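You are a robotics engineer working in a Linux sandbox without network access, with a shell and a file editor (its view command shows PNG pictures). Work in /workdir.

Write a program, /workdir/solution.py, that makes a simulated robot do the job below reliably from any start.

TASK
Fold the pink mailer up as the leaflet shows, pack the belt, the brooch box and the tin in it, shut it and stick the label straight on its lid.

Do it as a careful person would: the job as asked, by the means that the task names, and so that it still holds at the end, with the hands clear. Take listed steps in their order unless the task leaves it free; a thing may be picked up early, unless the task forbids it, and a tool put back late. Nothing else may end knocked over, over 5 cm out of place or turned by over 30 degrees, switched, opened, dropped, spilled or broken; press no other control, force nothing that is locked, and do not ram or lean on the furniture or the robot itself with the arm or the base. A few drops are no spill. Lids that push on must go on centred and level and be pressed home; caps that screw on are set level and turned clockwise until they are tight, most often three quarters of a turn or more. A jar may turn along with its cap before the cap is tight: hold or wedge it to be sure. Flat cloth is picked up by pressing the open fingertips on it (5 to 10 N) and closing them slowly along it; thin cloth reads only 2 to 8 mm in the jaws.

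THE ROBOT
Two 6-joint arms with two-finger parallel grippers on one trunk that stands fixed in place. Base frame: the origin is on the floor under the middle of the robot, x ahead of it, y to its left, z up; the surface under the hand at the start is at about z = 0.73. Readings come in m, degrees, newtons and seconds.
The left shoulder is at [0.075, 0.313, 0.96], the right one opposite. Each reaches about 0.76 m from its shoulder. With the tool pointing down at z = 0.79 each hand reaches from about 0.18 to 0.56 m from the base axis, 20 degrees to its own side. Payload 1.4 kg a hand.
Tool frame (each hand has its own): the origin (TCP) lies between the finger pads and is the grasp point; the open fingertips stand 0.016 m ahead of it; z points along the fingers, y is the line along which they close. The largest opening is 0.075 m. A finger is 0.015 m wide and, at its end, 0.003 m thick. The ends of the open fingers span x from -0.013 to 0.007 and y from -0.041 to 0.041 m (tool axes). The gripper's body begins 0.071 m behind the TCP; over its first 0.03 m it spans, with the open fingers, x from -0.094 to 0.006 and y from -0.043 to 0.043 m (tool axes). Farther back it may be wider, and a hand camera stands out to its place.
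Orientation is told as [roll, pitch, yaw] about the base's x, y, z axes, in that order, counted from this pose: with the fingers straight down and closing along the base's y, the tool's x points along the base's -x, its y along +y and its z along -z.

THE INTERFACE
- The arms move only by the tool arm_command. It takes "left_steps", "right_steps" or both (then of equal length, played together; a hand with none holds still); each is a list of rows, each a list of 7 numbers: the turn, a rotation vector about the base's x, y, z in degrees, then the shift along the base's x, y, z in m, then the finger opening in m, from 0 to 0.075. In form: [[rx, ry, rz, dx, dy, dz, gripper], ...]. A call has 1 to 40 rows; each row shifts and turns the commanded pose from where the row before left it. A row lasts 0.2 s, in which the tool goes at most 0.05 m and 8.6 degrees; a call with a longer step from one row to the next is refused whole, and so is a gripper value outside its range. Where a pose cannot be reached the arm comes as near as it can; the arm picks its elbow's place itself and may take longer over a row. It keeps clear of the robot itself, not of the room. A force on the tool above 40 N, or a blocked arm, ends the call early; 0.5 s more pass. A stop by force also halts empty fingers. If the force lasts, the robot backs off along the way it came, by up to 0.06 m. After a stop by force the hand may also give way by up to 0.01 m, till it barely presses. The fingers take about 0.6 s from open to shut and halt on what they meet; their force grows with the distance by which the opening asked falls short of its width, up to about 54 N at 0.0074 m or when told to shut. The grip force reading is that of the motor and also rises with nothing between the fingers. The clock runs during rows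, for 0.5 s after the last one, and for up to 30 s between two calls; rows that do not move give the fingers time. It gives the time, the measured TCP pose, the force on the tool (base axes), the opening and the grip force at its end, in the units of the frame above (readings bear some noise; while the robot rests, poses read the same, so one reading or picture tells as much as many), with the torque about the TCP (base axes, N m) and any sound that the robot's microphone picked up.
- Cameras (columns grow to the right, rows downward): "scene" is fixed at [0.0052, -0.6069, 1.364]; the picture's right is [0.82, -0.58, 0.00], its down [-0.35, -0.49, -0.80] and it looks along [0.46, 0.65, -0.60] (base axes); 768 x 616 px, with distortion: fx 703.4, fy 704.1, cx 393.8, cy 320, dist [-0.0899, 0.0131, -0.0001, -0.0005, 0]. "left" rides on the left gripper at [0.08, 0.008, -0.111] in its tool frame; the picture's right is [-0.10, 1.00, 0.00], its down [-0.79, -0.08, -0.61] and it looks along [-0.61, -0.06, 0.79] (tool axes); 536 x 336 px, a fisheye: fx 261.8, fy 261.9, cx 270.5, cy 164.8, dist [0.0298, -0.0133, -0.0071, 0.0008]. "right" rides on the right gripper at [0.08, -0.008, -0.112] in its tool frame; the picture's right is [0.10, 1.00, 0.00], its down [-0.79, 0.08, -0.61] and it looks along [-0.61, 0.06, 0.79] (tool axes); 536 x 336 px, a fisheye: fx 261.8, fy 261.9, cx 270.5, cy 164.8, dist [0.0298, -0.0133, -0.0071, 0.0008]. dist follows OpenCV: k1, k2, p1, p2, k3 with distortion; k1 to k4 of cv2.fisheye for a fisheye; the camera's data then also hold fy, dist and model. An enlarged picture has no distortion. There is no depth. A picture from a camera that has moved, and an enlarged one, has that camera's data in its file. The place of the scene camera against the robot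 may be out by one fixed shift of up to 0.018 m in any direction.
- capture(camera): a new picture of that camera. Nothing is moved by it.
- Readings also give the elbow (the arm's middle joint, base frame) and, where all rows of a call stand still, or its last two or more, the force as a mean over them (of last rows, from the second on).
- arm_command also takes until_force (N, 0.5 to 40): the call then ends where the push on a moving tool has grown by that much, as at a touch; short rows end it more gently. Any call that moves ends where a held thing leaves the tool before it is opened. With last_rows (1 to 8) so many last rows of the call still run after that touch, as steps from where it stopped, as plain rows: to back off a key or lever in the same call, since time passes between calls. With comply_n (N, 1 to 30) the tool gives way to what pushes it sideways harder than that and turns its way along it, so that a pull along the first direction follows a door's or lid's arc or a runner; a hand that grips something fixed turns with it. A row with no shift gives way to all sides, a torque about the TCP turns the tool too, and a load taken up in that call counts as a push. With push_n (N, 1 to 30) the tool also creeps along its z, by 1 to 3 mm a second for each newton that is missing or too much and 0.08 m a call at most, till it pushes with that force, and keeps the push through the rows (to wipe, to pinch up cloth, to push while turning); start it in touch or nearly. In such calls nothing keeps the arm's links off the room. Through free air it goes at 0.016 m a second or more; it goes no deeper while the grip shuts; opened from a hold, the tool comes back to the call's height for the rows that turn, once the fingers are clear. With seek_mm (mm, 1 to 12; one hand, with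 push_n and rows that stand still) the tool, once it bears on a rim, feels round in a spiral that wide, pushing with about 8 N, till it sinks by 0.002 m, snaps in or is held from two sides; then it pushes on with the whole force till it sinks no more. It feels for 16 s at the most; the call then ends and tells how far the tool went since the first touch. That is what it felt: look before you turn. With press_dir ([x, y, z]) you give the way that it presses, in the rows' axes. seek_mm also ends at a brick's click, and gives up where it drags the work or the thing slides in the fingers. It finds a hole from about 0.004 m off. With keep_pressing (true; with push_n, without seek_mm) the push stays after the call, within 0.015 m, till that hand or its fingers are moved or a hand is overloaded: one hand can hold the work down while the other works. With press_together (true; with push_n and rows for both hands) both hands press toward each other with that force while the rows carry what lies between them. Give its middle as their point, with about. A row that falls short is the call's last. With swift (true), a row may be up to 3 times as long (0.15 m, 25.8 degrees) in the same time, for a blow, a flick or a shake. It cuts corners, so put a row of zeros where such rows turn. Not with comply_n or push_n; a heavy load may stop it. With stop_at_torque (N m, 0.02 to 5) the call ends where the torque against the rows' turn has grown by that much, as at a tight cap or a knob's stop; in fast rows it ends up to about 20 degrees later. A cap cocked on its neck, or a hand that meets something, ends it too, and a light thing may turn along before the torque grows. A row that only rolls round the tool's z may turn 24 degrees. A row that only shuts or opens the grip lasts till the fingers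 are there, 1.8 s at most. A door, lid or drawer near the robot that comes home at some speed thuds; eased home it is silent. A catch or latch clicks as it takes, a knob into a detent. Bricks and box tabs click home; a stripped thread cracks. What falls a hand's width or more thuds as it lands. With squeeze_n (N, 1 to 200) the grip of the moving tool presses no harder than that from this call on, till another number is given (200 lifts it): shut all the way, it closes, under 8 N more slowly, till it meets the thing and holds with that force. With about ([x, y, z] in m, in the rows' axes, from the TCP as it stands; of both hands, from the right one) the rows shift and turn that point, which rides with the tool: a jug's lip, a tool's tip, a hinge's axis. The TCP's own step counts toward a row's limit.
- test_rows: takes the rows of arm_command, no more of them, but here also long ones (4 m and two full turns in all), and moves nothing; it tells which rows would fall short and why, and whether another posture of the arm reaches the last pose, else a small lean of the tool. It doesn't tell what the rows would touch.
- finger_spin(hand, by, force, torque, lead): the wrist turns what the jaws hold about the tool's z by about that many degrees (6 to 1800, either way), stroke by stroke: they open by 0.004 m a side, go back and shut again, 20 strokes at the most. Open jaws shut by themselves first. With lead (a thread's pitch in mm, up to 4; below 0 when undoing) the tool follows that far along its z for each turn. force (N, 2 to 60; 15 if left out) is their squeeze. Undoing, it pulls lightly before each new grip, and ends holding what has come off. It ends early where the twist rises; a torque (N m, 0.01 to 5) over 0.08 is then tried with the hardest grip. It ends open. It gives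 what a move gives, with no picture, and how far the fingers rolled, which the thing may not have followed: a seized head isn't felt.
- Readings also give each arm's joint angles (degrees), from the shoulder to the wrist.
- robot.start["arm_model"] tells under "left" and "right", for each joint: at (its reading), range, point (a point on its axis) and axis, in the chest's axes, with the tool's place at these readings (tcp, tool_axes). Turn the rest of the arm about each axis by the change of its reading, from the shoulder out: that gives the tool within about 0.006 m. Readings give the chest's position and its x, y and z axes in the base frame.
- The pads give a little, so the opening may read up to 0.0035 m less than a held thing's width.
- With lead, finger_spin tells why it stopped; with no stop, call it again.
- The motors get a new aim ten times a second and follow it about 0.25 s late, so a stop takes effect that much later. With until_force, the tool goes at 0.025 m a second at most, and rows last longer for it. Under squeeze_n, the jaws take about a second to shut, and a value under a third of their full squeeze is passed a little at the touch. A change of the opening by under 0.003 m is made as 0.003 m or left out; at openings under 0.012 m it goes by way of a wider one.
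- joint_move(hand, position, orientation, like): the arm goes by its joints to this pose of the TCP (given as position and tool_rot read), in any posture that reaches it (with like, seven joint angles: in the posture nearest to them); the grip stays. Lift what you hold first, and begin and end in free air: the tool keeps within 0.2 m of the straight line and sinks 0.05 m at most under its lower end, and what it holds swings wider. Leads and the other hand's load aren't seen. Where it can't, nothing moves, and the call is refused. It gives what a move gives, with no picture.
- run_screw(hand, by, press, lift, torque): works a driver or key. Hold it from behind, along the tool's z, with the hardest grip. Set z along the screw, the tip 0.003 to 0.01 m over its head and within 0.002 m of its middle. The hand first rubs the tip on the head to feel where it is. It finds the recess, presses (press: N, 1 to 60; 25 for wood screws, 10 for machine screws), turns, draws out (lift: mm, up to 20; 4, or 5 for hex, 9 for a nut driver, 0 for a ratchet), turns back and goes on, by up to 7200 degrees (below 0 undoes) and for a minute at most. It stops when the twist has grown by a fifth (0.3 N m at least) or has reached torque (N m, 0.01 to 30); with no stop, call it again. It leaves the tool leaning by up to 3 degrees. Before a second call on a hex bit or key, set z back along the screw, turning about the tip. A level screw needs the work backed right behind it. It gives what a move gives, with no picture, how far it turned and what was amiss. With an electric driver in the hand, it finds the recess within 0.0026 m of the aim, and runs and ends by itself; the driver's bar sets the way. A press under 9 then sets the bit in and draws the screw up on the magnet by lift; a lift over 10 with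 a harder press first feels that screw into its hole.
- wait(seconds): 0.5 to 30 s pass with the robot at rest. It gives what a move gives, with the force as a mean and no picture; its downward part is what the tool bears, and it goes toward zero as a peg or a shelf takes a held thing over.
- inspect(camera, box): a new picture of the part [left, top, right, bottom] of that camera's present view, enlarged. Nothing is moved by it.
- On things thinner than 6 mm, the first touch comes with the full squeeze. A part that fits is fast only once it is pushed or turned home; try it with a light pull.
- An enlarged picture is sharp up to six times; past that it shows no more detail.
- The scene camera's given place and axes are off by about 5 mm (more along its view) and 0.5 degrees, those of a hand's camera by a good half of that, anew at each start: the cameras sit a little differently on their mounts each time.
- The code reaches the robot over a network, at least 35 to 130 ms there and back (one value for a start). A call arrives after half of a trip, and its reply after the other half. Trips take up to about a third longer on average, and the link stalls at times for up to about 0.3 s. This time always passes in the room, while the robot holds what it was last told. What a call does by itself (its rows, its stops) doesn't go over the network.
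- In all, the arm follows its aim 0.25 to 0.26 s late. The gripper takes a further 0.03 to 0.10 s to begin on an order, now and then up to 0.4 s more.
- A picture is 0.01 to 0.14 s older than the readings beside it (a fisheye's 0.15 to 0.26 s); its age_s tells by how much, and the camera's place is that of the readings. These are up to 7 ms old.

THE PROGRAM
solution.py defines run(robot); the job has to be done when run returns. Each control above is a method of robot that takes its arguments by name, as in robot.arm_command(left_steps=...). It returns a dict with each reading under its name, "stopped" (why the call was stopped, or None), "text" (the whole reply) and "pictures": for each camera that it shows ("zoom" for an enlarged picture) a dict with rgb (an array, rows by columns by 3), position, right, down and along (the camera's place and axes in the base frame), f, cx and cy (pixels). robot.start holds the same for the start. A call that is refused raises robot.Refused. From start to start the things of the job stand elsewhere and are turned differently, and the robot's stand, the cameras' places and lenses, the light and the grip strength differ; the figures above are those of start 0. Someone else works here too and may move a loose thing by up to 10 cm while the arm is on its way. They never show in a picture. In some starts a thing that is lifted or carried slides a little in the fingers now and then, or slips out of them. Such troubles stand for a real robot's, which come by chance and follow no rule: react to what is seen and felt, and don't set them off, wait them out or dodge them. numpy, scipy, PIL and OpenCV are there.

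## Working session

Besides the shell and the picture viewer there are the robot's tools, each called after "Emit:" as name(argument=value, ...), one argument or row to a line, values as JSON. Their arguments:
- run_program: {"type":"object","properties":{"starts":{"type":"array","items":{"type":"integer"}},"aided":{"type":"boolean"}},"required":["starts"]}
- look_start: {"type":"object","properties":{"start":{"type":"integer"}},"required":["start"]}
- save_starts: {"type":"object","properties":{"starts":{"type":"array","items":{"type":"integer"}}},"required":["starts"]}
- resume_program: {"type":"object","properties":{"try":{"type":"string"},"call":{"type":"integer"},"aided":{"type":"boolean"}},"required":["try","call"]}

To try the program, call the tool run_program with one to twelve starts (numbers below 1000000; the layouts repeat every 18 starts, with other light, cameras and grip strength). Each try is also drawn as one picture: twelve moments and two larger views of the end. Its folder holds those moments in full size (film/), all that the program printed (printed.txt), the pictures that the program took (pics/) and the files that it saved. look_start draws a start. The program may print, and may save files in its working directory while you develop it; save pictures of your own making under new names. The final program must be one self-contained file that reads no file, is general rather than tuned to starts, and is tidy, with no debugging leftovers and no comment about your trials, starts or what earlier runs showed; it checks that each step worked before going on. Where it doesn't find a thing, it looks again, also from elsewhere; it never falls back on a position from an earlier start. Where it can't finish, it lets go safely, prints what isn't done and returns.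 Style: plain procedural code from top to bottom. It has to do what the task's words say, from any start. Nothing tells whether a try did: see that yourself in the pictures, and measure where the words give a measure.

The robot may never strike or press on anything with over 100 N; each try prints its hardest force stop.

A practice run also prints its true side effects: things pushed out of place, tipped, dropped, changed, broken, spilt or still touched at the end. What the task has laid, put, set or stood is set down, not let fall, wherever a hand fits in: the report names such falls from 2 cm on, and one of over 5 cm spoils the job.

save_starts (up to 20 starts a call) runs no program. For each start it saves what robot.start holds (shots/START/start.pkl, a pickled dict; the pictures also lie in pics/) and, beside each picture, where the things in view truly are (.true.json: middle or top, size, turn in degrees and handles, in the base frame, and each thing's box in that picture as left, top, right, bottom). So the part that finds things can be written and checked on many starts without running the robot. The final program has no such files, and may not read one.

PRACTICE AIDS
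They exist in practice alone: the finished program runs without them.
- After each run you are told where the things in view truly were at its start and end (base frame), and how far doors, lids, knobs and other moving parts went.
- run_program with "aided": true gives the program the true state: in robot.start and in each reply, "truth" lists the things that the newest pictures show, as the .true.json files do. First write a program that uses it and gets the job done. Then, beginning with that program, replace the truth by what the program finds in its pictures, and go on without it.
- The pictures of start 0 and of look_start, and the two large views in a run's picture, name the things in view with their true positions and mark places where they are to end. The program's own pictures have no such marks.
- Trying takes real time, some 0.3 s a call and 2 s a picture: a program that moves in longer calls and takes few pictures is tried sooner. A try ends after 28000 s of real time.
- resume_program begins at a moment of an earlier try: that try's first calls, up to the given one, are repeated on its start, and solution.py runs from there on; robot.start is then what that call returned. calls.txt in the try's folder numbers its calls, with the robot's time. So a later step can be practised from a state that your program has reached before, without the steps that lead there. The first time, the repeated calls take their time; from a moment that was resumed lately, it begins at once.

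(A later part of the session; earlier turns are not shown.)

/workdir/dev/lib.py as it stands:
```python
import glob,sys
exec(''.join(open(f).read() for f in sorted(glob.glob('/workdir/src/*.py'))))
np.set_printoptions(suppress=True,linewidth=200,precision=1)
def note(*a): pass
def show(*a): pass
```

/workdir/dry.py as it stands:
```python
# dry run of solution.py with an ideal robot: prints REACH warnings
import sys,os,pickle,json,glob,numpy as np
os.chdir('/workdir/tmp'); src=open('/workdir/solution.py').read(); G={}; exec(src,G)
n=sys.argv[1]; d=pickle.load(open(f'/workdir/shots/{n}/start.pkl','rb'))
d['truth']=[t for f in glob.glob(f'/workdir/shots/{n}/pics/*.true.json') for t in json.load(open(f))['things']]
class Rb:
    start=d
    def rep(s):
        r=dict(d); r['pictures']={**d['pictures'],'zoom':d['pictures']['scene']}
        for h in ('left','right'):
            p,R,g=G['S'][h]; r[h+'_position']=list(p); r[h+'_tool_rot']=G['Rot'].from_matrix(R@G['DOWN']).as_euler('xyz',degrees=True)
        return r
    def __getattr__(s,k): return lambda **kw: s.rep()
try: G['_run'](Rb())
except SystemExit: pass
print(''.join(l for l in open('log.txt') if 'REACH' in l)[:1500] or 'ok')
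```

```bash
cd /workdir && cat src/75_fold.py
```

```text
# ---------------------------------------------------------------- the front and back walls

def pry_path(x, side):
    """One finger stands on the base, the other on the table just outside the wall's rim; they shut, and the hand rocks."""
    rim, outward = on_mailer(x, -114.7, 0), along_mailer(0, -1, 0)
    R = axes(-cos(2.3) * UP - sin(2.3) * outward, side * cross(outward, UP))
    heel = -int(np.sign(outward @ R[:, 1]))

    def at(lift=0.0, gap=75.0, down=0.0, lean=0.0, share=1.0, angle=0.0, **more):
        way = pose(rim - 71 * outward + (CARD + lift) * UP, turn(angle * cross(outward, UP)) @ R, gap,
                   -down * UP - lean * outward, heel)
        return dict(way, finger=heel * share, **more)

    return [at(25), at(5), at(down=16, share=0.3), at(0, 71, 16, 4, 0.3, shut=55),
            *(at(0, 71 - a / 12, 18 + a / 4, 4, 1, a, shut=55) for a in np.arange(0, 25, 4.0))]


def pry(hand, path):
    """Bend a flat panel up far enough for a finger to get under it."""
    enter(hand, path)
    move({hand: path[1]}, speed=8)
    settle(hand)
    land(hand, path[2])
    move({hand: path[3]}, speed=2, rest=4, squeeze_n=12)
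    move({hand: path[4:]}, spin=3)
    snap(hand); show(hand, f"pried {read_gap(hand):.1f}")  #dev
    way = shifted(path[-1], shut=75)
    ARM[hand]["way_out"] = []
    move({hand: [way, way, slack(way), slack(way, 8), shifted(path[0], 18 * UP)]}, speed=8, push=6, squeeze_n=200)


def front_pries():
    return [pry_path(x, side) for x in (35, -35) for side in (1, -1)]


def front_sweep(x, tilt, swing, side, start):
    """A finger's pad takes the front wall by its rim and carries it over."""
    R = slanted(tilt, 90 + swing, 90 * side)
    finger = int(np.sign(R[:, 1] @ along_mailer(0, -1, 0)))

    def at(angle, away=0.0, inward=0.0, onward=0.0):
        out, ahead = along_mailer(0, -cos(angle), sin(angle)), along_mailer(0, sin(angle), cos(angle))
        rim = on_mailer(x, -54, CARD / 2) + 60.7 * out - CARD / 2 * ahead
        beyond = along_mailer(0, sin(tilt), -cos(tilt)) if angle < 90 - tilt else -out
        depth = min(np.interp(angle, (9, 45), (9.5, 16)), ((rim - MAILER["place"])[2] - 2) / cos(tilt))
        return pose(rim + depth * beyond + along_mailer(0, -away, 0),
                    slanted(tilt + np.interp(angle, (90, 140), (0, 14)), 90 + swing, 90 * side),
                    np.interp(angle, (60, 100), (75, 30)), onward * ahead - inward * out, finger)

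    bite = np.interp(start, (20, 45), (5, 0))
    return [shifted(at(start, 12), 25 * UP), at(start, 12), at(start, 1), at(start, 0, bite),
            *(at(a, 0, np.interp(a, (20, 45), (4, 0)), 2.5) for a in (*np.arange(start + 6, 143, 8), 148))]


def front_sweeps(hand, start):
    s = SIDE[hand]
    return (front_sweep(s * x, tilt, s * swing, side, start) for tilt in (25, 20, 16) for x in (25, -25, 50, -50)
            for swing in (0, 15) for side in (1, -1))


def raise_front_wall():
    """One hand pries the wall up and then carries it over, while the other one holds the base."""
    start, hands = float(fold("front wall")), HANDS[::-1]
    options = [[work(hand, front_pries())] * (start < 5)
               + [work(hand, front_sweeps(hand, max(start, 9)), presses(other(hand), (0, 30), 18))] for hand in hands]
    supported, toll = ([(-35, -127, 0), (35, -127, 0)], 150) if start < 5 else (BASE_CORNERS, 900)
    place, yaw, number = find_place(options, supported, toll)
    hand = hands[number]
    if not is_here(place, yaw):
        drag(place, yaw)
    elif start < 5:
        pry(hand, roomiest(hand, front_pries()))
        MAILER["folds"]["front wall"] = 9.0
    else:
        sweep_front_wall(hand, best_path(options[number][-1]))


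def sweep_front_wall(hand, path):
    x = in_mailer(path[0]["p"])[0]
    enter(hand, path)
    hold(other(hand), [(x, 30), (0.5 * x, 30), (-0.3 * x, 30)], path[::3] + path[-1:], [{"front wall": a} for a in (90, 120, 142)], 18, (0,))
    move({hand: path[1]}, speed=5)
    settle(hand)
    move({hand: path[2:4]}, speed=3, push=2)
    snap(hand); show(hand, "touch", path[0]["finger"])  #dev
    follow(hand, path[4:], on_mailer(0, -54, CARD / 2), along_mailer(-1, 0, 0), 4)
    pause(5)
    closeup(); show(hand, "swept", path[0]["finger"])  #dev
    back = [way for way in path[::-1] if in_mailer(contact(way))[1] > -75]
    release(hand, back + [shifted(back[-1], 45 * UP)])
    MAILER["folds"]["front wall"] = 82.0


def back_sweep(s, pitches, swings, last_reach, start):
    """The shut fingers slide flat past the lid's wing, under its far end, and carry it and the back wall over."""
    def at(angle, x, force=0.7):
        r = np.interp(angle, (0, 30, 120, 138), (186 + swings[0] / 6, 188, 178, last_reach))
        pitch, swing = (np.interp(angle, (50, 130), values) for values in (pitches, swings))
        return pose(on_mailer(s * x, 54 + r * cos(angle), max(6, r * sin(angle))),
                    tool((-s * cos(pitch) * cos(swing), cos(pitch) * sin(swing), -sin(pitch)), (-s * sin(swing), -cos(swing), 0)),
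                    0, force * along_mailer(0, -sin(angle), cos(angle)))

    begin = max(0, start - 14)
    angles = [a for a in (*range(10, 131, 10), 138) if a > begin]
    return [shifted(at(begin, 95, 0), 30 * UP if start < 20 else along_mailer(50 * s, 0, 0)), at(begin, 95, 0), at(begin, 54, 0),
            *(at(a, np.interp(a, (0, 30), (54, 45))) for a in angles), at(142, 45, 2), at(146, 45, 3)]


def back_sweeps(hand, start):
    return (back_sweep(SIDE[hand], (pitch, last[0]), (swing, last[1]), reach, start) for reach in (85, 105)
            for pitch in (30, 26, 34) for swing in (15, 20, 24) for last in ((55, 0), (50, 15), (65, 15)))


def back_work(hand, start):
    return work(hand, back_sweeps(hand, start), presses(other(hand), (-160 * SIDE[hand], 0), 16))


def tip_up(hand, angle, path):
    """The other hand, which has pinched a wall, tips the mailer up on this hand's side while this one goes along a path."""
    s, holder = SIDE[hand], other(hand)
    grip = slack(ARM[holder]["aim"])
    move({holder: [grip, swung(grip, on_mailer(-s * 88, 0, 0), along_mailer(0, -s * angle, 0))]}, spin=2.5)
    closeup(); show(holder, "rocked")  #dev
    move({hand: path}, speed=8, rest=0)


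def raise_back_wall():
    """One hand tips the blank by its front wall; the other one gets under the lid and carries the back wall over by it."""
    start = fold("back wall") + 0.6 * fold("lid")
    flat = bool(start < 15)
    options = [front_holds([other(hand)]) * flat + [back_work(hand, start)] for hand in HANDS]
    place, yaw, number = find_place(options, BASE_CORNERS, 20 if flat else 900)
    hand = HANDS[number]
    if flat or not is_here(place, yaw):
        able = hands_for_front()
        if not able:
            return drag(place, yaw)
        if hold_front([other(hand)] if other(hand) in able else able, place, yaw) == hand or not flat:
            return
    sweep_back_wall(hand, best_path(back_work(hand, start)), start < 30)


def sweep_back_wall(hand, path, unbroken):
    """The lid's weight and the crease's spring are too much for a hold on a side flap, until the crease has been broken."""
    holder, s = other(hand), SIDE[other(hand)]
    angles = np.array([angle_of(*(in_mailer(way["p"])[1:] - (54, 0))) for way in path])
    enter(hand, path)
    if unbroken:
        first, grip = [way for way, angle in zip(path, angles) if angle < 95], ARM[holder]["aim"]
        move({hand: path[1]}, speed=6)
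        settle(hand)
        if ARM[holder]["way_out"]:
            tip_up(hand, 12, path[2])
            move({holder: grip}, spin=2)
            release(holder)
        hold(holder, [(0, -10), (30 * s, -10)], first[::3] + first[-1:], [{"back wall": a, "lid": 6} for a in (70, 86)], 16)
        move({hand: path[2]}, speed=4, rest=0)
        move({hand: first[3:]}, speed=10)
        closeup(); show(hand, "first")  #dev
        move({hand: [slack(way) for way in first[:4:-1]]}, speed=12)
        release(holder)
        MAILER["folds"]["back wall"] = 45.0
    rest = path[6:] if unbroken else path[1:]
    hold(holder, [(s * x, y) for x, y in ((170, 0), (150, 0), (160, -15), (185, -10))], rest[::3] + rest[-1:],
         [{"back wall": a} for a in (70, 90, 110, 125, 140, 150)], 16, (60, 45))
    move({hand: rest}, speed=10)
    pause(5)
    closeup(); show(hand, "swept")  #dev
    back = [way for way, angle in zip(path[2:], angles[2:]) if angle > 62][::-1]
    release(hand, back + [shifted(back[-1], along_mailer(-70 * s, 0, 20))])
    MAILER["folds"].update({"back wall": 80.0, "lid": 0.0})


# ---------------------------------------------------------------- the ears and the sides

def ear_approaches(hand):
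    """Roughly how a hand comes to its ears."""
    s = SIDE[hand]
    for tilt in (45, 34):
        back, front = slanted(tilt, 90 + 120 * s, 105 * s), slanted(34, 90 + 60 * s, 120 * s)
        yield [pose(on_mailer(s * x, y, z), R) for x, y, z, R in ((151, 76, 28, back), (125, 74, 10, back), (125, -72, 12, front))]


def roll_works(hand):
    """Rolling a side and locking it, beside the other hand that holds the mailer."""
    holding = on_back_ear(91, CARD, force=-10 * UP) if hand == "left" else astride("left", 16, 10)
    return [work(hand, [[astride(hand, 18)] * 3], [holding]), work(hand, roll_paths(hand))]


def ear_is_in(name):
    return fold(name) > 78


def ears(hand):
    return [f"{hand} {end} ear" for end in ("front", "back")]


def ears_are_in(hand):
    return all(map(ear_is_in, ears(hand)))


def fold_ears(hand):
    """A hand folds the ears on its own side, while the other one holds the front wall."""
    works = front_holds() + [work(hand, ear_approaches(hand))] + (roll_works(hand) if hand == "left" else [])
    if hold_front(HANDS if hands_for_front() == [hand] else [other(hand)], *find_place([works])[:2]) == hand:
        return
    bear(other(hand), 10)
    look("back wall")
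    for name, y in zip(ears(hand), (-64, 64)):
        if not ear_is_in(name):
            fold_flap(hand, name, (85 * SIDE[hand], y), 160, (1.6, 1.0), 40)


def on_back_ear(wall, gap, **more):
    point = vec(84, 54, CARD / 2) + 28 * vec(0, cos(wall), sin(wall)) + 21 * vec(0, -sin(wall), cos(wall))
    return dict(pose(on_mailer(*point), slanted(wall - 46, 90), gap), **more)


def back_ear_path(wall, gap):
    way = on_back_ear(wall, gap)
    return [shifted(way, 45 * UP - 20 * way["R"][:, 2]), way]


def lean_back_wall(angle):
    """The right hand, which has pinched its back ear, sets the back wall by it and bears down."""
    move({"right": [on_back_ear(a, CARD, shut=0) for a in np.linspace(fold("back wall"), angle, 4)]}, spin=3, rest=0)
    ARM["right"]["way_out"] = back_ear_path(angle, 30)[::-1]
    MAILER["folds"]["back wall"] = angle
    bear("right", 10)


def side_panels(hand):
    return [f"{hand} {part}" for part in ("outer wall", "wall top", "inner wall")]


def side_is_locked(hand):
    outer, top, inner = map(fold, side_panels(hand))
    return outer > 82 and outer + top + inner > 255


def astride(hand, z, force=0.0, x=84.5, gap=10.0, **more):
    """The fingers on both faces of a side wall, and the palm's edge over its top. An open hand leans away from the other."""
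    R = turn(along_mailer(0, SIDE[hand] * (gap - 10) / 6, 0)) @ slanted(48, 90)
    return dict(pose(on_mailer(SIDE[hand] * x, 32, z), R, gap, -force * UP), **more)


def is_curled(hand):
    return sum(map(fold, side_panels(hand)[1:])) > 30


def roll_path(hand, forward_tilt, inward_tilt):
    """The fingers lift the side flap and open; the inner one rolls its end over and down, the outer one backs the wall.

    A flap that is curled already is taken between them from above.
    """
    s = SIDE[hand]
    crease = vec(88 * s, 0, CARD / 2)

    def ray(angle):
        return vec(s * cos(angle), 0, sin(angle))

    def way(point, push, angle, force, gap=0.0):
        R = (turn(np.interp(angle, (20, 135, 195, 240), (inward_tilt, 23, 20, 3)) * along_mailer(0, s, 0))
             @ slanted(np.interp(angle, (90, 220), (forward_tilt, 48)), 90))
        point = point - push * (CARD / 2 + np.abs(along_mailer(*push) @ R) @ (4.5, 1.5, 0))
        return pose(on_mailer(*point), R, gap, force * along_mailer(*push), s)

    def lift(angle, r, force=0.8):
        return way(crease + r * ray(angle), ray(angle + 90), angle, force)

    def gather(wall, slope, gap, force=1.5):
        return way(crease + 61.5 * ray(wall) + 42 * ray(slope) + 12 * Y_AXIS, ray(180), 20, force, gap)

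    def roll(bend):
        point = crease + 61.5 * UP + 7 * ray(90 + bend / 2) + 38 * ray(90 + bend) + np.interp(bend, (0, 120), (0, 28)) * Y_AXIS
        return way(point, ray(180 + bend), 90 + bend, 1.5, 94 + np.interp(bend, (75, 90, 140), (16, 12, 0)) - s * point[0])

    down = [*(roll(bend) for bend in range(75, 136, 15)), astride(hand, 22, 0, 79, 28)]
    if is_curled(hand):
        wall, slope = fold(f"{hand} outer wall"), min(sum(map(fold, side_panels(hand))), 150)
        slopes = np.linspace(slope - 25, min(115 + wall, 150), 4)
        return [shifted(gather(wall, slopes[0], 30, 0), 40 * UP),
                *(gather(wall, a, np.interp(a, (100, 135), (30, 66)), a > slope) for a in slopes),
                *(gather(a, min(115 + a, 163), 54, 2) for a in np.linspace(wall, 90, 6)), *down]
    return [shifted(lift(14, 158, 0), 15 * UP), lift(14, 148, 0), lift(14, 116, 0),
            *(lift(a, np.interp(a, (20, 90), (116, 100))) for a in (22, 32, 43, 54, 66, 78, 90)),
            *(way(vec(s * x, y, z), ray(180), angle, force, gap) for x, y, z, angle, force, gap in
              ((80, 5, 95, 105, 2, 0), (70, 9, 92, 120, 2.5, 26), (58, 12, 89, 135, 2, 52), (47, 15, 87, 150, 1.5, 66))), *down]


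def roll_paths(hand):
    return (roll_path(hand, a, b) for a in (35, 25, 45, 15) for b in (30, 20, 40))


def roll_side(hand):
    """The holding hand tips the mailer so that a finger gets under the side flap, which is then rolled over the ears."""
    holder = other(hand)
    path = roomiest(hand, roll_paths(hand), [folded({"lid": 0}, side_panels(hand))])
    grip = ARM[holder]["aim"]
    enter(hand, path)
    if not is_curled(hand):
        tip_up(hand, 13, path[1:3])
        move({holder: [slack(grip), grip], hand: path[3]}, spin=2)
    move({hand: path[1 if is_curled(hand) else 4:-6]}, speed=6, spin=4)
    show(hand, f"opened {read_gap(hand):.1f}")  #dev
    STATE["heard"] = ""
    ARM[hand]["way_out"] = [astride(hand, z, 0, 80, 30) for z in (10, 20, 45, 80, 115)]
    move({hand: path[-6:-4]}, speed=6, rest=0)
    move({hand: path[-4:]}, speed=5, squeeze_n=6)
    closeup(); show(hand, f"rolled {read_gap(hand):.1f}", SIDE[hand])  #dev
    if np.linalg.norm(true_pose(hand)[0] - path[-1]["p"]) > 35 or read_gap(hand) > 40:
        MAILER["folds"].update(zip(side_panels(hand), (45.0, 30.0, 30.0)))
        raise Failed(f"the {hand} side did not roll over")
    MAILER["folds"].update(zip(side_panels(hand), (90.0, 70.0, 100.0)))


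def has_clicked():
    return "click" in STATE["heard"]


def on_wall_top(hand, force, *place, **more):
    """Astride a side wall, and pressing with the palm's edge."""
    way = astride(hand, 12, force, *place, **more)
    return dict(way, torque=cross(-90 * way["R"][:, 2], way["force"]) / 1000)


def press_side(hand):
    """Press on the wall's top, while the fingers squeeze so lightly that the inner wall can slide."""
    move({hand: ARM[hand]["aim"]}, rest=3, squeeze_n=4)
    for force, squeeze in ((13, 4), (19, 4), (23, 2)):
        if not has_clicked():
            move({hand: on_wall_top(hand, force, shut=0)}, speed=3, push=3, rest=3, squeeze_n=squeeze)
            show(hand, f"lock {force} {read_gap(hand):.1f} F{STATE['reply'][hand + '_wrist_force'][2]:.0f} {STATE['heard']}")  #dev


def change_walls(weight, to_front):
    """The ear of a wall that leans props up the side's top. The left hand clamps the ears while the right one rights that wall."""
    move({"left": astride("left", 17, weight, shut=0)}, speed=3, rest=3, squeeze_n=200)
    release("right")
    MAILER["folds"]["front wall" if to_front else "back wall"] = 82.0
    pinch("right", roomiest("right", (path[:2] for path in front_pinches("right", MAILER["place"], MAILER["yaw"], 82)), [])
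          if to_front else back_ear_path(82, 34))
    move({"left": ARM["left"]["aim"]}, rest=3, squeeze_n=12)
    if to_front:
        set_front_upright("right", 91)
        bear("right", 10)
    else:
        lean_back_wall(87.0)
    closeup(); show("right", "changed")  #dev


def lock_side(hand):
    """Squeeze the double wall shut, low down, and press on its top till the tabs click into their slots."""
    for number in range(6):
        for weight in (0, 3, 6, 9):
            move({hand: astride(hand, 16, weight, 79, 28)}, speed=4)
            if in_mailer(true_pose(hand)[0])[2] < 18.5:
                break
        move({hand: astride(hand, 17, weight, shut=0)}, speed=3, rest=4, squeeze_n=200)
        show(hand, f"squeezed {weight} {read_gap(hand):.1f} {STATE['heard']}")  #dev
        if read_gap(hand) < 5:
            break
        if read_gap(hand) < 11:
            press_side(hand)
            if hand == "left" and not has_clicked() and number != 2:
                change_walls(weight, number % 3 == 0)
                press_side(hand)
        move({hand: on_wall_top(hand, 19, shut=0)}, speed=3, rest=0, squeeze_n=4)
        move({hand: on_wall_top(hand, 23, 83, 18)}, speed=3, rest=3, squeeze_n=200)
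        closeup(); show(hand, f"pressed F{STATE['reply'][hand + '_wrist_force'][2]:.0f} {STATE['heard']}")  #dev
        move({hand: astride(hand, 16, 0, 83, 18)}, speed=3, rest=0)
        if has_clicked():
            STATE["locked"] = STATE["locked"] + [*ears(hand), hand + " inner wall"]
            MAILER["folds"].update(dict.fromkeys(side_panels(hand) + ears(hand) + ["front wall", "back wall"], 90.0))
            return
    raise Failed(f"the {hand} side's tabs did not click")


def fold_left_side():
    if not ears_are_in("left"):
        return fold_ears("left")
    if make_room(roll_works("left"), 400):
        return
    pinch("right", back_ear_path(fold("back wall"), 34))
    # The side flap only passes the lid's wing if the back wall leans out a little.
    lean_back_wall(85.0)
    look(*ears("left"))
    roll_side("left")
    lean_back_wall(88.0)
    lock_side("left")


def hold_left_side():
    way = astride("left", 16, gap=30)
    enter("left", [shifted(way, 64 * UP), way])
    settle("left")
    move({"left": way}, speed=10)
    move({"left": astride("left", 16, shut=0)}, rest=3, squeeze_n=200)
    if not 6 < read_gap("left") < 13:
        raise Failed("the left hand did not get hold of its side wall")
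    ARM["left"]["holding"] = True


def fold_right_side():
    hold_left_side()
    slide("left", *find_place([roll_works("right")])[:2])
    bear("left", 10)
    look()
    roll_side("right")
    lock_side("right")
    release("right")
    go_home("right")
    slide("left", *find_place([[lid_work(), put_work(), shut_work(), label_work()]], toll=20)[:2])
```

```bash
cd /workdir && export OMP_NUM_THREADS=1 OPENBLAS_NUM_THREADS=1; timeout 550 python3 dev/dry.py 0 2>&1 | tail -30
```

```text
layout 0 (393, -79, -114)
   do_front_wall place 163 [374. -30. 730.] -90 0 place 10 [374. -30. 730.] -90 0 rR0 place 10 [374. -30. 730.] -90 0 rR7 hL12 (9s)
   do_back_wall place 6 [374. -30. 730.] -90 0 rR0 rL4 hR255 hR0 (6s)
   do_right_ears place 2 [374. -30. 730.] -90 0 rL0 pR150 pR147 (14s)
   do_left_ears place 37 [374. -30. 730.] -90 0 rR0 pL148 pL134 (13s)
   do_left_side place 37 [374. -30. 730.] -90 0 rL0 rR0 (1s)
   do_right_side place 2 [374. -30. 730.] -90 0 rR49 place 28 [374. -30. 730.] -90 0 (1s)
   do_packing place 2 [374. -30. 730.] -90 0 rL0 place 2 [374. -30. 730.] -90 0 rL0 place 2 [374. -30. 730.] -90 0 rL0 (3s)
   do_left_flaps place 2 [374. -30. 730.] -90 0 rR0 rL0 pL0 pL58 (10s)
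   do_right_wing place 2 [374. -30. 730.] -90 0 rL0 pR47 (6s)
   do_lid place 28 [374. -30. 730.] -90 0 rR0 hL148 (10s)
   do_label place 28 [374. -30. 730.] -90 0 rR26 hL1 (2s)
```

```bash
cd /workdir && cat src/80_pack.py src/99_run.py
```

```text
# ---------------------------------------------------------------- packing

# Each thing's width, the tilt at which the hand clears the lid and the front wall, where it is set down, and its side.
GOODS = {"belt": dict(width=52, tilt=46, spot=(-21, 24), side=-1),
         "brooch box": dict(width=50, tilt=46, spot=(20, 24), side=1),
         "tin": dict(width=46, tilt=21, spot=(-1, -20), side=0)}
GRIP_HEIGHT = 6.0


def is_packed(name):
    """The belt and the brooch box lie in the back corners, and the tin before them, clear of the lid's flaps."""
    here, inside = THINGS[name]["foot"], on_mailer(0, 0, CARD)
    look_for(name, "left", [here, inside, (here + inside) / 2, THINGS["tray"]["foot"], here + (60, 90, 0), here - (60, 90, 0)])
    (x, y, _), side = in_mailer(THINGS[name]["foot"]), GOODS[name]["side"]
    return is_inside(THINGS[name]["foot"]) and (side * x > 33 and y > 14 if side else abs(x) < 14 and -28 < y < -11)


def grip_pose(foot, tilt, heading, gap):
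    ahead = along_mailer(cos(heading), sin(heading), 0)
    return pose(foot + GRIP_HEIGHT * UP + tilt / 12 * ahead, slanted(tilt, heading), gap)


def grips(name, foot, tilts, yaw=None, rooms=(20,)):
    """Ways down onto a thing, with some room in the jaws: onto a box by two of its faces, onto the others from any side."""
    square = name == "brooch box" and yaw is not None
    headings = yaw - MAILER["yaw"] + np.arange(0, 360, 90) if square else np.arange(0, 360, 10)
    for room, tilt in product((12,) if is_inside(foot) else rooms, tilts):
        for heading in sorted(headings, key=lambda a: abs(wrap(a - 90))):
            way = grip_pose(foot, tilt, heading, GOODS[name]["width"] + room)
            yield [shifted(way, 55 * UP), shifted(way, 20 * UP), way]


def put_work():
    puts = [grip_pose(on_mailer(*goods["spot"], CARD), goods["tilt"], 90, goods["width"]) for goods in GOODS.values()]
    return work("left", [puts + [shifted(puts[0], 85 * UP)]])


def halfway_place(name, tilt):
    """A free place on the table where a thing can be set down as it is held, and taken again as it has to be."""
    around = outline_points()
    places = plane_grid(STATE["table edge"] + np.arange(60, 400, 30), np.arange(60, 480, 30), MAILER["place"][2]).reshape(-1, 3)
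    for foot in sorted(places, key=lambda place: np.linalg.norm(place[:2] - (430, 240))):
        if min(box_gaps(foot, ROOM.values()), np.linalg.norm(around - foot, axis=1).min() - 30) > 55:
            cost, path = least_crowded("left", grips(name, foot, [tilt]))
            if cost < 40:
                return path[-1]
    raise Failed(f"there is no free place for the {name}")


def pick(name, path):
    """Go down onto a thing, making sure on the way that it is still there, and lift it."""
    hand = "left"
    enter(hand, path)
    settle(hand)
    was, across = THINGS[name], path[0]["R"][:, 1]
    if not is_inside(was["foot"]):
        view = take(hand)
        keep("thing", [view])  #dev
        if not spot(name, [view], was["foot"], 24) or np.linalg.norm(THINGS[name]["foot"] - was["foot"]) > 20:
            raise Failed(f"the {name} is not where it was")
    path = [shifted(way, (THINGS[name]["foot"] - was["foot"]) @ across * across) for way in path]
    ARM[hand]["way_out"] = path[::-1]
    move({hand: path[1]}, speed=12)
    settle(hand)
    move({hand: path[2]}, speed=4, rest=0)
    move({hand: shifted(path[2], gap=GOODS[name]["width"], shut=0)}, rest=5, squeeze_n=20)
    snap(hand); show(hand, f"grip {read_gap(hand):.1f}")  #dev
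    if not -9 < read_gap(hand) - GOODS[name]["width"] < 3:
        raise Failed(f"the {name} was not gripped squarely")
    move({hand: shifted(path[0], gap=read_gap(hand), shut=0)}, speed=10, rest=0)
    ARM[hand]["way_out"] = []
    return path[2]


def above(way):
    """Places over a pose in the mailer, away from the lid."""
    return [shifted(way, along_mailer(0, -height * 0.15 * (in_mailer(way["p"])[1] > 0), height)) for height in (24, 55, 85)]


def put(name, down):
    """Carry what the left hand holds to a pose, set it down and let go."""
    hand, width = "left", read_gap("left")
    down = dict(down, gap=width, shut=0)
    travel(hand, above(down)[-1], bulk=24)
    settle(hand)
    snap(hand); show(hand, f"over {read_gap(hand):.1f}")  #dev
    if read_gap(hand) < width - 12:
        raise Failed(f"the {name} slipped out of the fingers")
    free = pose(down["p"], down["R"], width + 7)
    ARM[hand]["way_out"] = [free, *above(free)]
    move({hand: [*above(down)[::-1], shifted(down, 8 * UP)]}, speed=8, rest=0)
    move({hand: shifted(down, -1 * UP, force=-2 * UP)}, speed=2, push=1)
    snap(hand); show(hand, "down"); things()  #dev
    move({hand: [free, free, above(free)[0]]}, speed=6, rest=0, squeeze_n=200)
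    release(hand)
    THINGS[name] = dict(THINGS[name], foot=on_ground(down["p"] - down["R"][:, 2] * (5, 5, 0)))


def push_aside(name):
    """The open hand does not fit beside a side wall, so a thing is pushed there with the shut fingers."""
    goods, (x, y, _) = GOODS[name], in_mailer(THINGS[name]["foot"])
    behind, end, back = (grip_pose(on_mailer(*point, CARD + 1), goods["tilt"], 90, 0) for point in
                         ((x - goods["side"] * (goods["width"] / 2 + 7), min(y, 24)), (17 * goods["side"], 24), (10 * goods["side"], 24)))
    enter("left", [*above(behind)[::-1], behind])
    settle("left")
    move({"left": [*above(behind)[::-1], behind]}, speed=8, rest=0)
    ARM["left"]["way_out"] = [back, *above(back)]
    move({"left": [end, end, back]}, speed=4, rest=0)
    snap("left"); things()  #dev
    release("left")


def carry_in(name):
    """A thing that cannot be taken at about the tilt at which it goes into the mailer is first moved to a handier place."""
    goods, thing = GOODS[name], THINGS[name]
    cost, path = least_crowded("left", grips(name, thing["foot"], goods["tilt"] + vec(0, -4, 4, -8, 8, -12), thing["yaw"]))
    note("room", "left", cost)  #dev
    if cost < 450:
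        down = grip_pose(on_mailer(*goods["spot"], CARD), goods["tilt"], 90, 0)
    else:
        path = roomiest("left", grips(name, thing["foot"], range(0, 53, 4), thing["yaw"], (20, 12)))
        down = halfway_place(name, np.degrees(np.arccos(-path[0]["R"][2, 2])))
    taken, width = pick(name, path), read_gap("left")
    try:
        put(name, down)
    except Failed:
        if read_gap("left") > width - 12 and not ARM["left"]["way_out"]:
            put(name, taken)
        raise


def pack(name):
    def can_be_pushed():
        x, y, _ = in_mailer(THINGS[name]["foot"])
        return is_inside(THINGS[name]["foot"]) and GOODS[name]["side"] * x > 0 and y > 8

    if make_room([put_work()], 200):
        return
    STATE["at work on"] = ("tray", *GOODS)
    ROOM.pop(name, None)
    if not can_be_pushed():
        carry_in(name)
    if can_be_pushed():
        push_aside(name)


# ---------------------------------------------------------------- the lid

def lid_work():
    """Paths by which the right hand takes the upright lid by its edge, over its flat wing and clear of the tuck flap."""
    across, up, _ = panel_axes("lid")

    def path(pitch, y, flip):
        way = pose(on_mailer(*on_panel("lid", 63, y)), tool(-cos(pitch) * across - sin(pitch) * up, flip * up), 36)
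        return [shifted(way, -82 * way["R"][:, 2]), shifted(way, -40 * way["R"][:, 2]), way]

    return work("right", [path(pitch, y, flip) for pitch, y in ((22, 146), (30, 145), (38, 143), (46, 150)) for flip in (1, -1)],
                shapes=[folded({"tuck": angle}, ("lid", "right lid wing")) for angle in (fold("tuck"), 60, 120)])


def tuck_pinches(slants):
    """Paths by which the left hand takes the tuck flap by its faces."""
    across, along, face = panel_axes("tuck")
    for slant, flip in product(slants, (1, -1)):
        z = -SIDE["left"] * sin(slant) * across - cos(slant) * along
        way = pose(on_mailer(*on_panel("tuck", SIDE["left"] * 35, 240)), tool(z, flip * cross(z, face)), 34)
        yield [shifted(way, -62 * way["R"][:, 2]), way]


def break_tuck_crease():
    """This crease is too stiff for a finger's push, so the left hand pinches the flap and turns with it."""
    start, hinge = fold("tuck"), on_mailer(*on_panel("tuck", 0, 218.5))

    def turned(way, angle):
        return swung(way, hinge, along_mailer(angle - start, 0, 0))

    paths = ([*path, turned(path[1], 70), turned(path[0], 37)] for path in tuck_pinches((25, 35, 15, 45)))
    path = roomiest("left", paths, [folded(without=("tuck",))])[:2]
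    pinch("left", path)
    grip, ARM["left"]["holding"] = ARM["left"]["aim"], False
    move({"left": [turned(grip, angle) for angle in np.linspace(start, 70, 6)]}, spin=3, rest=5)
    closeup(); show("left", f"tuck turned {read_gap('left'):.1f}")  #dev
    move({"left": [turned(grip, angle) for angle in (55, 37)]}, spin=5, rest=0)
    MAILER["folds"]["tuck"] = 37.0
    release("left", [turned(way, 37) for way in path[::-1]])


def tuck_is_folded():
    return fold("tuck") > 52


def wing_is_folded(hand):
    return fold(hand + " lid wing") > 86.5


def fold_wing(hand):
    """A wing is bent far over, so that it springs back to just beyond square."""
    name = hand + " lid wing"
    fold_flap(hand, name, (77.5 * SIDE[hand], 168), 165 if fold(name) < 70 else 170, (2.45, 1.2))


def fold_tuck_and_left_wing():
    """The tuck flap is left short of square, so that its spring will hold the lid shut."""
    if make_room([lid_work(), shut_work()]):
        return
    pinch("right", best_path(lid_work()))
    bear("right", 10)
    look("lid", "tuck")
    if not tuck_is_folded():
        break_tuck_crease()
        fold_flap("left", "tuck", (-30, 218.5), 122, (3, 3))
        look("lid", "tuck")
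    if tuck_is_folded() and not wing_is_folded("left"):
        fold_wing("left")


def fold_right_wing():
    """The left hand keeps the lid upright by the folded tuck flap."""
    if make_room([lid_work(), shut_work()]):
        return
    pinch("left", roomiest("left", tuck_pinches((45, 35, 55, 25, 65)), [folded(without=("tuck",))]))
    bear("left", 5, on_mailer(*on_panel("lid", -20, 218.5)))
    look("lid", "tuck")
    fold_wing("right")


def shut_path(start, tuck, swing, flip, first_tilt):
    """One finger bends the tuck flap in, the other leads the lid down behind it and presses it home."""
    hinge = on_panel("lid", 0, 115)

    def ray(angle):
        return vec(0, -sin(angle), cos(angle))

    def way(behind, tilt, gap, force, drive):
        R = tool(cos(swing) * ray(180 + tilt) - sin(swing) * X_AXIS, flip * X_AXIS)
        middle = on_mailer(*(behind + gap / 2 * ray(90 + tilt)))
        return dict(pose(middle, R, gap, along_mailer(0, *force)), drive=along_mailer(*drive))

    def both(lid, tuck, force=(0, 0), drive=(0, 0, 0), wider=0.0, rise=0.0):
        corner, tilt = hinge + 103.5 * ray(lid), np.interp(lid, (0, 60), (first_tilt, 30))
        ahead = corner + 37 * ray(lid + tuck) + CARD / 2 * ray(lid + tuck - 90)
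        line, back = ray(90 + tilt), ray(lid - 90)
        gap = wider + (CARD / 2 - (ahead - corner) @ back) / (-line @ back)
        return way(ahead - gap * line + rise * UP, tilt, gap, force, drive)

    def bending(tuck, wider):
        """A push toward the lid's crease bends the tuck flap and leaves the lid as it is."""
        inward = -unit(103.5 * ray(start) + 37 * ray(start + tuck))
        return both(start, tuck, (0.3, -4.5) if start < 15 else 1.5 * inward[1:], inward, wider)

    def leading(lid):
        force = (-np.interp(lid, (15, 40), (2, 0)) * (start < 15), np.interp(lid, (15, 45), (-4.5, -2.5)) if start < 15 else -1)
        return both(lid, np.interp(lid, (0, 60), (122, 114)), force, ray(lid + 90))

    def one(lid, tilt, gap, force=3.5):
        return way(hinge + 72 * ray(lid) + CARD / 2 * ray(lid - 90), tilt, gap, (0, -force), ray(lid + 90))

    return [both(start, tuck, wider=10, rise=35), both(start, tuck, wider=10, rise=6), both(start, tuck, wider=8),
            bending(90, 6), bending(105, 5), bending(122, 0),
            *(leading(lid) for lid in (10, 20, 30, 40, 50, 58, 64, 69) if lid > start + 3),
            one(71, 15, 44), one(74, 0, 50), one(76, 0, 62), one(82, 0, 62), one(90, 0, 62), one(90, 0, 62, 9)]


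def lid_is_shut():
    return fold("lid") + fold("back wall") > 174


def shut_work(start=0.0, tuck=68.0):
    return work("right", [shut_path(start, tuck, swing, flip, tilt) for tilt in (-14, -6) for swing in (0, 15, 30) for flip in (1, -1)])


def keep_up(hand, path, most=4.0):
    """Follow waypoints, and push the harder along the way that each one drives, the more the hand lags."""
    extra = 0.0
    for way in path:
        for _ in range(3):
            move({hand: shifted(way, force=way["force"] + extra * way["drive"])}, speed=7, push=2)
            lag = (way["p"] - true_pose(hand)[0]) @ way["drive"]
            closeup(); show(hand, f"lid {read_gap(hand):.1f} lag {lag:.1f} extra {extra:.1f}")  #dev
            last, extra = extra, float(np.clip(extra + 0.6 * lag / softness(hand, way["drive"]), 0, most))
            if lag < 4 or last == most:
                break
        if lag > 18:
            raise Failed("the lid does not go down")


def shut_lid():
    """The left fingers stand on the table where the mailer would slide to: before it, or behind it if the lid is half down."""
    start = np.clip(fold("lid") - 3, 0, 55)
    if start < 15 and make_room([shut_work(), label_work()]):
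        return
    path = best_path(shut_work(start, fold("tuck")))
    side = -1 if start < 15 else 1
    entry, stops = along_mailer(0, 20 * side, 22), [(x, 61.5 * side, 0) for x in (-25, -40, -55, -70)]
    stop = holding_pose("left", stops, path[-2::-2], [{"lid": 45, "tuck": 120}], 10, (0,), entry, 60)
    if stop:
        press_on("left", stop, 10, entry)
    enter("right", path)
    move({"right": path[1]}, speed=8)
    settle("right")
    move({"right": path[2]}, speed=7, rest=0)
    keep_up("right", path[3:-1])
    release("left")
    go_home("left")
    move({"right": path[-1]}, push=2)
    closeup(); show("right", "lid end")  #dev
    release("right", [slack(path[-1]), slack(path[-1], 150)])
    MAILER["folds"].update({"lid": 90.0, "tuck": 90.0})


# ---------------------------------------------------------------- the label

LABEL_SPOT, LID_TOP = 23.0, 62.5
LABEL_FREE = 60.0       # how much of the label hangs from the fingertips
SHUT = dict.fromkeys(("lid", "tuck", "left lid wing", "right lid wing"), 90.0)


def label_is_on():
    x, y, z = in_mailer(THINGS["label"]["foot"])
    return abs(x - LABEL_SPOT) < 25 and abs(y) < 16 and abs(z - LID_TOP) < 8


def label_axes(yaw, pitch, swing, flip):
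    """Tool axes with the jaws' plane sloping down along a label."""
    T = turn(yaw * UP) @ turn(-pitch * X_AXIS)
    z = T @ vec(-sin(swing), cos(swing), 0)
    return axes(z, flip * cross(z, T[:, 2]))


def label_pick(swing, flip):
    """(cost, path) onto the label's free end; the flatter the fingers lie, the less they bend it."""
    label = THINGS["label"]
    T, choices = turn(label["yaw"] * UP), []
    for pitch in (32, 40, 48, 56):
        way = pose(label["foot"] + T @ vec(0, 38 - LABEL_FREE, 3), label_axes(label["yaw"], pitch, swing, flip), 26 + (pitch - 32) / 2)
        path = [shifted(way, T @ vec(0, -35, -4)), shifted(way, -4 * UP), way, shifted(way, 62 * UP, gap=0.0)]
        choices.append((least_crowded("right", [path], [folded(SHUT)], [])[0] + 0.6 * (pitch - 32) ** 2 + 0.04 * swing ** 2, path))
    return min(choices, key=lambda choice: choice[0])


def label_work():
    """Paths that take the label, bring its far end and then all of it down on the lid, and back out from under it."""
    paths, costs = [], []
    furnish()
    STATE["at work on"] = ("feeder",)
    ROOM.pop("label", None)
    takings = {(swing, flip): label_pick(swing, flip) for swing in (0, 15, -15, 30, -30, 45, -45) for flip in (1, -1)}
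    STATE["at work on"] = ()
    furnish()
    for (swing, flip), (cost, taking) in takings.items():
        for pitch in (32, 40, 48, 56) if np.isfinite(cost) else ():
            R = label_axes(MAILER["yaw"], pitch, swing, flip)
            path = [pose(on_mailer(LABEL_SPOT - 1, 36 - (LABEL_FREE - 1) * cos(a), LID_TOP + (LABEL_FREE - 1) * sin(a)), R) for a in np.linspace(pitch + 4, 8, 5)]
            paths.append(path + [shifted(path[-1], along_mailer(0, -30, 3), gap=10.0, taking=taking)])
            costs.append(cost + 0.4 * (pitch - 32) ** 2)
    if not paths:
        raise Failed("the label is out of reach")
    return work("right", paths, shapes=[folded(SHUT)], tolls=np.array(costs) - min(costs))


def stick_label():
    look_for("label", "right", [THINGS["feeder"]["foot"]] * 2)
    THINGS["feeder"] = THINGS["label"]
    job = label_work()
    place, yaw, _ = find_place([[job]], toll=400)
    if not is_here(place, yaw):
        return drag(place, yaw, (62, 45), LID_TOP)
    *lay, out = best_path(job)
    ready, under, grip, lifted = out["taking"]
    STATE["at work on"] = ("feeder", "label")
    enter("right", [ready, under, grip])
    settle("right")
    snap("right")  #dev
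    move({"right": [under, grip]}, speed=5)
    settle("right")
    move({"right": shifted(grip, gap=0.0)}, rest=4, squeeze_n=200)
    snap("right"); lab("shut")  #dev
    ARM["right"]["way_out"] = []
    move({"right": lifted}, speed=3)
    snap("right"); lab("lifted")  #dev
    left_behind = locate("label", [take("right")], THINGS["label"]["foot"], 7)
    note("left behind", *left_behind.values())  #dev
    if left_behind["clearness"] > 0.7:
        raise Failed("the label stayed on its feeder")
    del ROOM["label"]
    travel("right", shifted(lay[0], 25 * UP), bulk=10)
    settle("right")
    snap("right"); closeup(130); lab("over")  #dev
    move({"right": lay}, speed=3)
    free = shifted(lay[-1], 3 * UP, gap=10.0)
    away = [shifted(out, along_mailer(*step)) for step in ((0, -8, 30), (70, -8, 55), (140, 0, 80))]
    hold("left", [(LABEL_SPOT, 22, LID_TOP)], [free, out, *away], [], 6, (24, 0))
    move({"right": free}, rest=3)
    move({"right": out}, speed=2, rest=0)
    move({"right": away}, rest=0)
    go_home("right")
    first = ARM["left"]["aim"]
    for y in (8, -6, -20, -32, 33):
        way, last = shifted(first, along_mailer(0, y - 22, 0)), ARM["left"]["aim"]
        move({"left": [slack(last), slack(last, 7), slack(way, 7)]}, speed=6, rest=0)
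        ARM["left"]["way_out"] = [slack(way), slack(way, 8), slack(way, 25)]
        land("left", way)
    release("left")
    closeup(130); lab("end")  #dev
    look_for("label", "left", [on_mailer(LABEL_SPOT, 0, LID_TOP)] * 2)


# ---------------------------------------------------------------- the job

def repeat(step, is_done, panels, tries):
    """Work at a step, look at what came of it, and go on till it is done."""
    STATE.update(drags=0, caution=0)
    for _ in range(tries):
        if is_done():
            return
        attempt(step)
        if not attempt(withdraw):
            withdraw()
        look(*panels)
    if not is_done():
        raise Failed("it did not work in several tries")


def get_ready():
    """finding the things"""
    calibrate()
    survey()


def do_front_wall():
    """folding the front wall"""
    repeat(raise_front_wall, lambda: fold("front wall") > 77, ["front wall"], 8)


def do_back_wall():
    """folding the back wall"""
    repeat(raise_back_wall, lambda: fold("back wall") > 70, ["front wall", "back wall", "lid"], 7)


def do_right_ears():
    """folding the right ears"""
    repeat(lambda: fold_ears("right"), lambda: ears_are_in("right"), ["front wall", "back wall", *ears("right")], 5)


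def do_left_ears():
    """folding the left ears"""
    repeat(lambda: fold_ears("left"), lambda: ears_are_in("left"), ["front wall", "back wall", *ears("left")], 5)


def do_left_side():
    """rolling and locking the left side"""
    repeat(fold_left_side, lambda: side_is_locked("left"), ["back wall", "left back ear", *side_panels("left")], 5)


def do_right_side():
    """rolling and locking the right side"""
    repeat(fold_right_side, lambda: side_is_locked("right"), side_panels("right"), 4)


def do_packing():
    """packing the belt, the brooch box and the tin"""
    for name in GOODS:
        if not attempt(repeat, lambda: pack(name), lambda: is_packed(name), ["lid"], 6) and not is_inside(THINGS[name]["foot"]):
            raise Failed(f"the {name} is not in the mailer")
    withdraw()


def do_left_flaps():
    """folding the tuck flap and the lid's left wing"""
    repeat(fold_tuck_and_left_wing, lambda: tuck_is_folded() and wing_is_folded("left"), ["lid", "tuck", "left lid wing"], 5)


def do_right_wing():
    """folding the lid's right wing"""
    repeat(fold_right_wing, lambda: wing_is_folded("right"), ["lid", "tuck", "right lid wing"], 5)


def do_lid():
    """shutting the lid"""
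    repeat(shut_lid, lid_is_shut, ["lid", "tuck"], 5)


def do_label():
    """sticking the label on"""
    repeat(stick_label, label_is_on, [], 4)


STEPS = [get_ready, do_front_wall, do_back_wall, do_right_ears, do_left_ears, do_left_side, do_right_side, do_packing,
         do_left_flaps, do_right_wing, do_lid, do_label]


def run(robot):
    start_arms(robot)
    for number, step in enumerate(STEPS):
        if not attempt(step):
            print("Not done:", "; ".join(rest.__doc__ for rest in STEPS[number:]))
            break
    else:
        print("The mailer is folded, packed, shut and labelled.")
    attempt(withdraw)
```

```bash
cd /workdir && export OMP_NUM_THREADS=1 OPENBLAS_NUM_THREADS=1; timeout 250 python3 dev/dry.py 092_start64:1011 7 2>&1 | tail -12; timeout 250 python3 dev/dry.py 092_start66:1204 11 2>&1 | tail -12; wc -l tmp/f_all.txt
```

```text
   do_right_side place 36 [390.   30.  730.5] -82 0 rR4 FAILED the right side's tabs did not click
   do_left_flaps place 4 [367.8 -27.4 730.7] -83 0 rR0 rL0 pL0 pL58 (10s)
   do_right_wing place 4 [367.8 -27.4 730.7] -83 0 rL2 pR40 (6s)
   do_lid place 491 [367.8 -27.4 730.7] -83 0 rR0 hL427 (106s)
532 tmp/f_all.txt
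```

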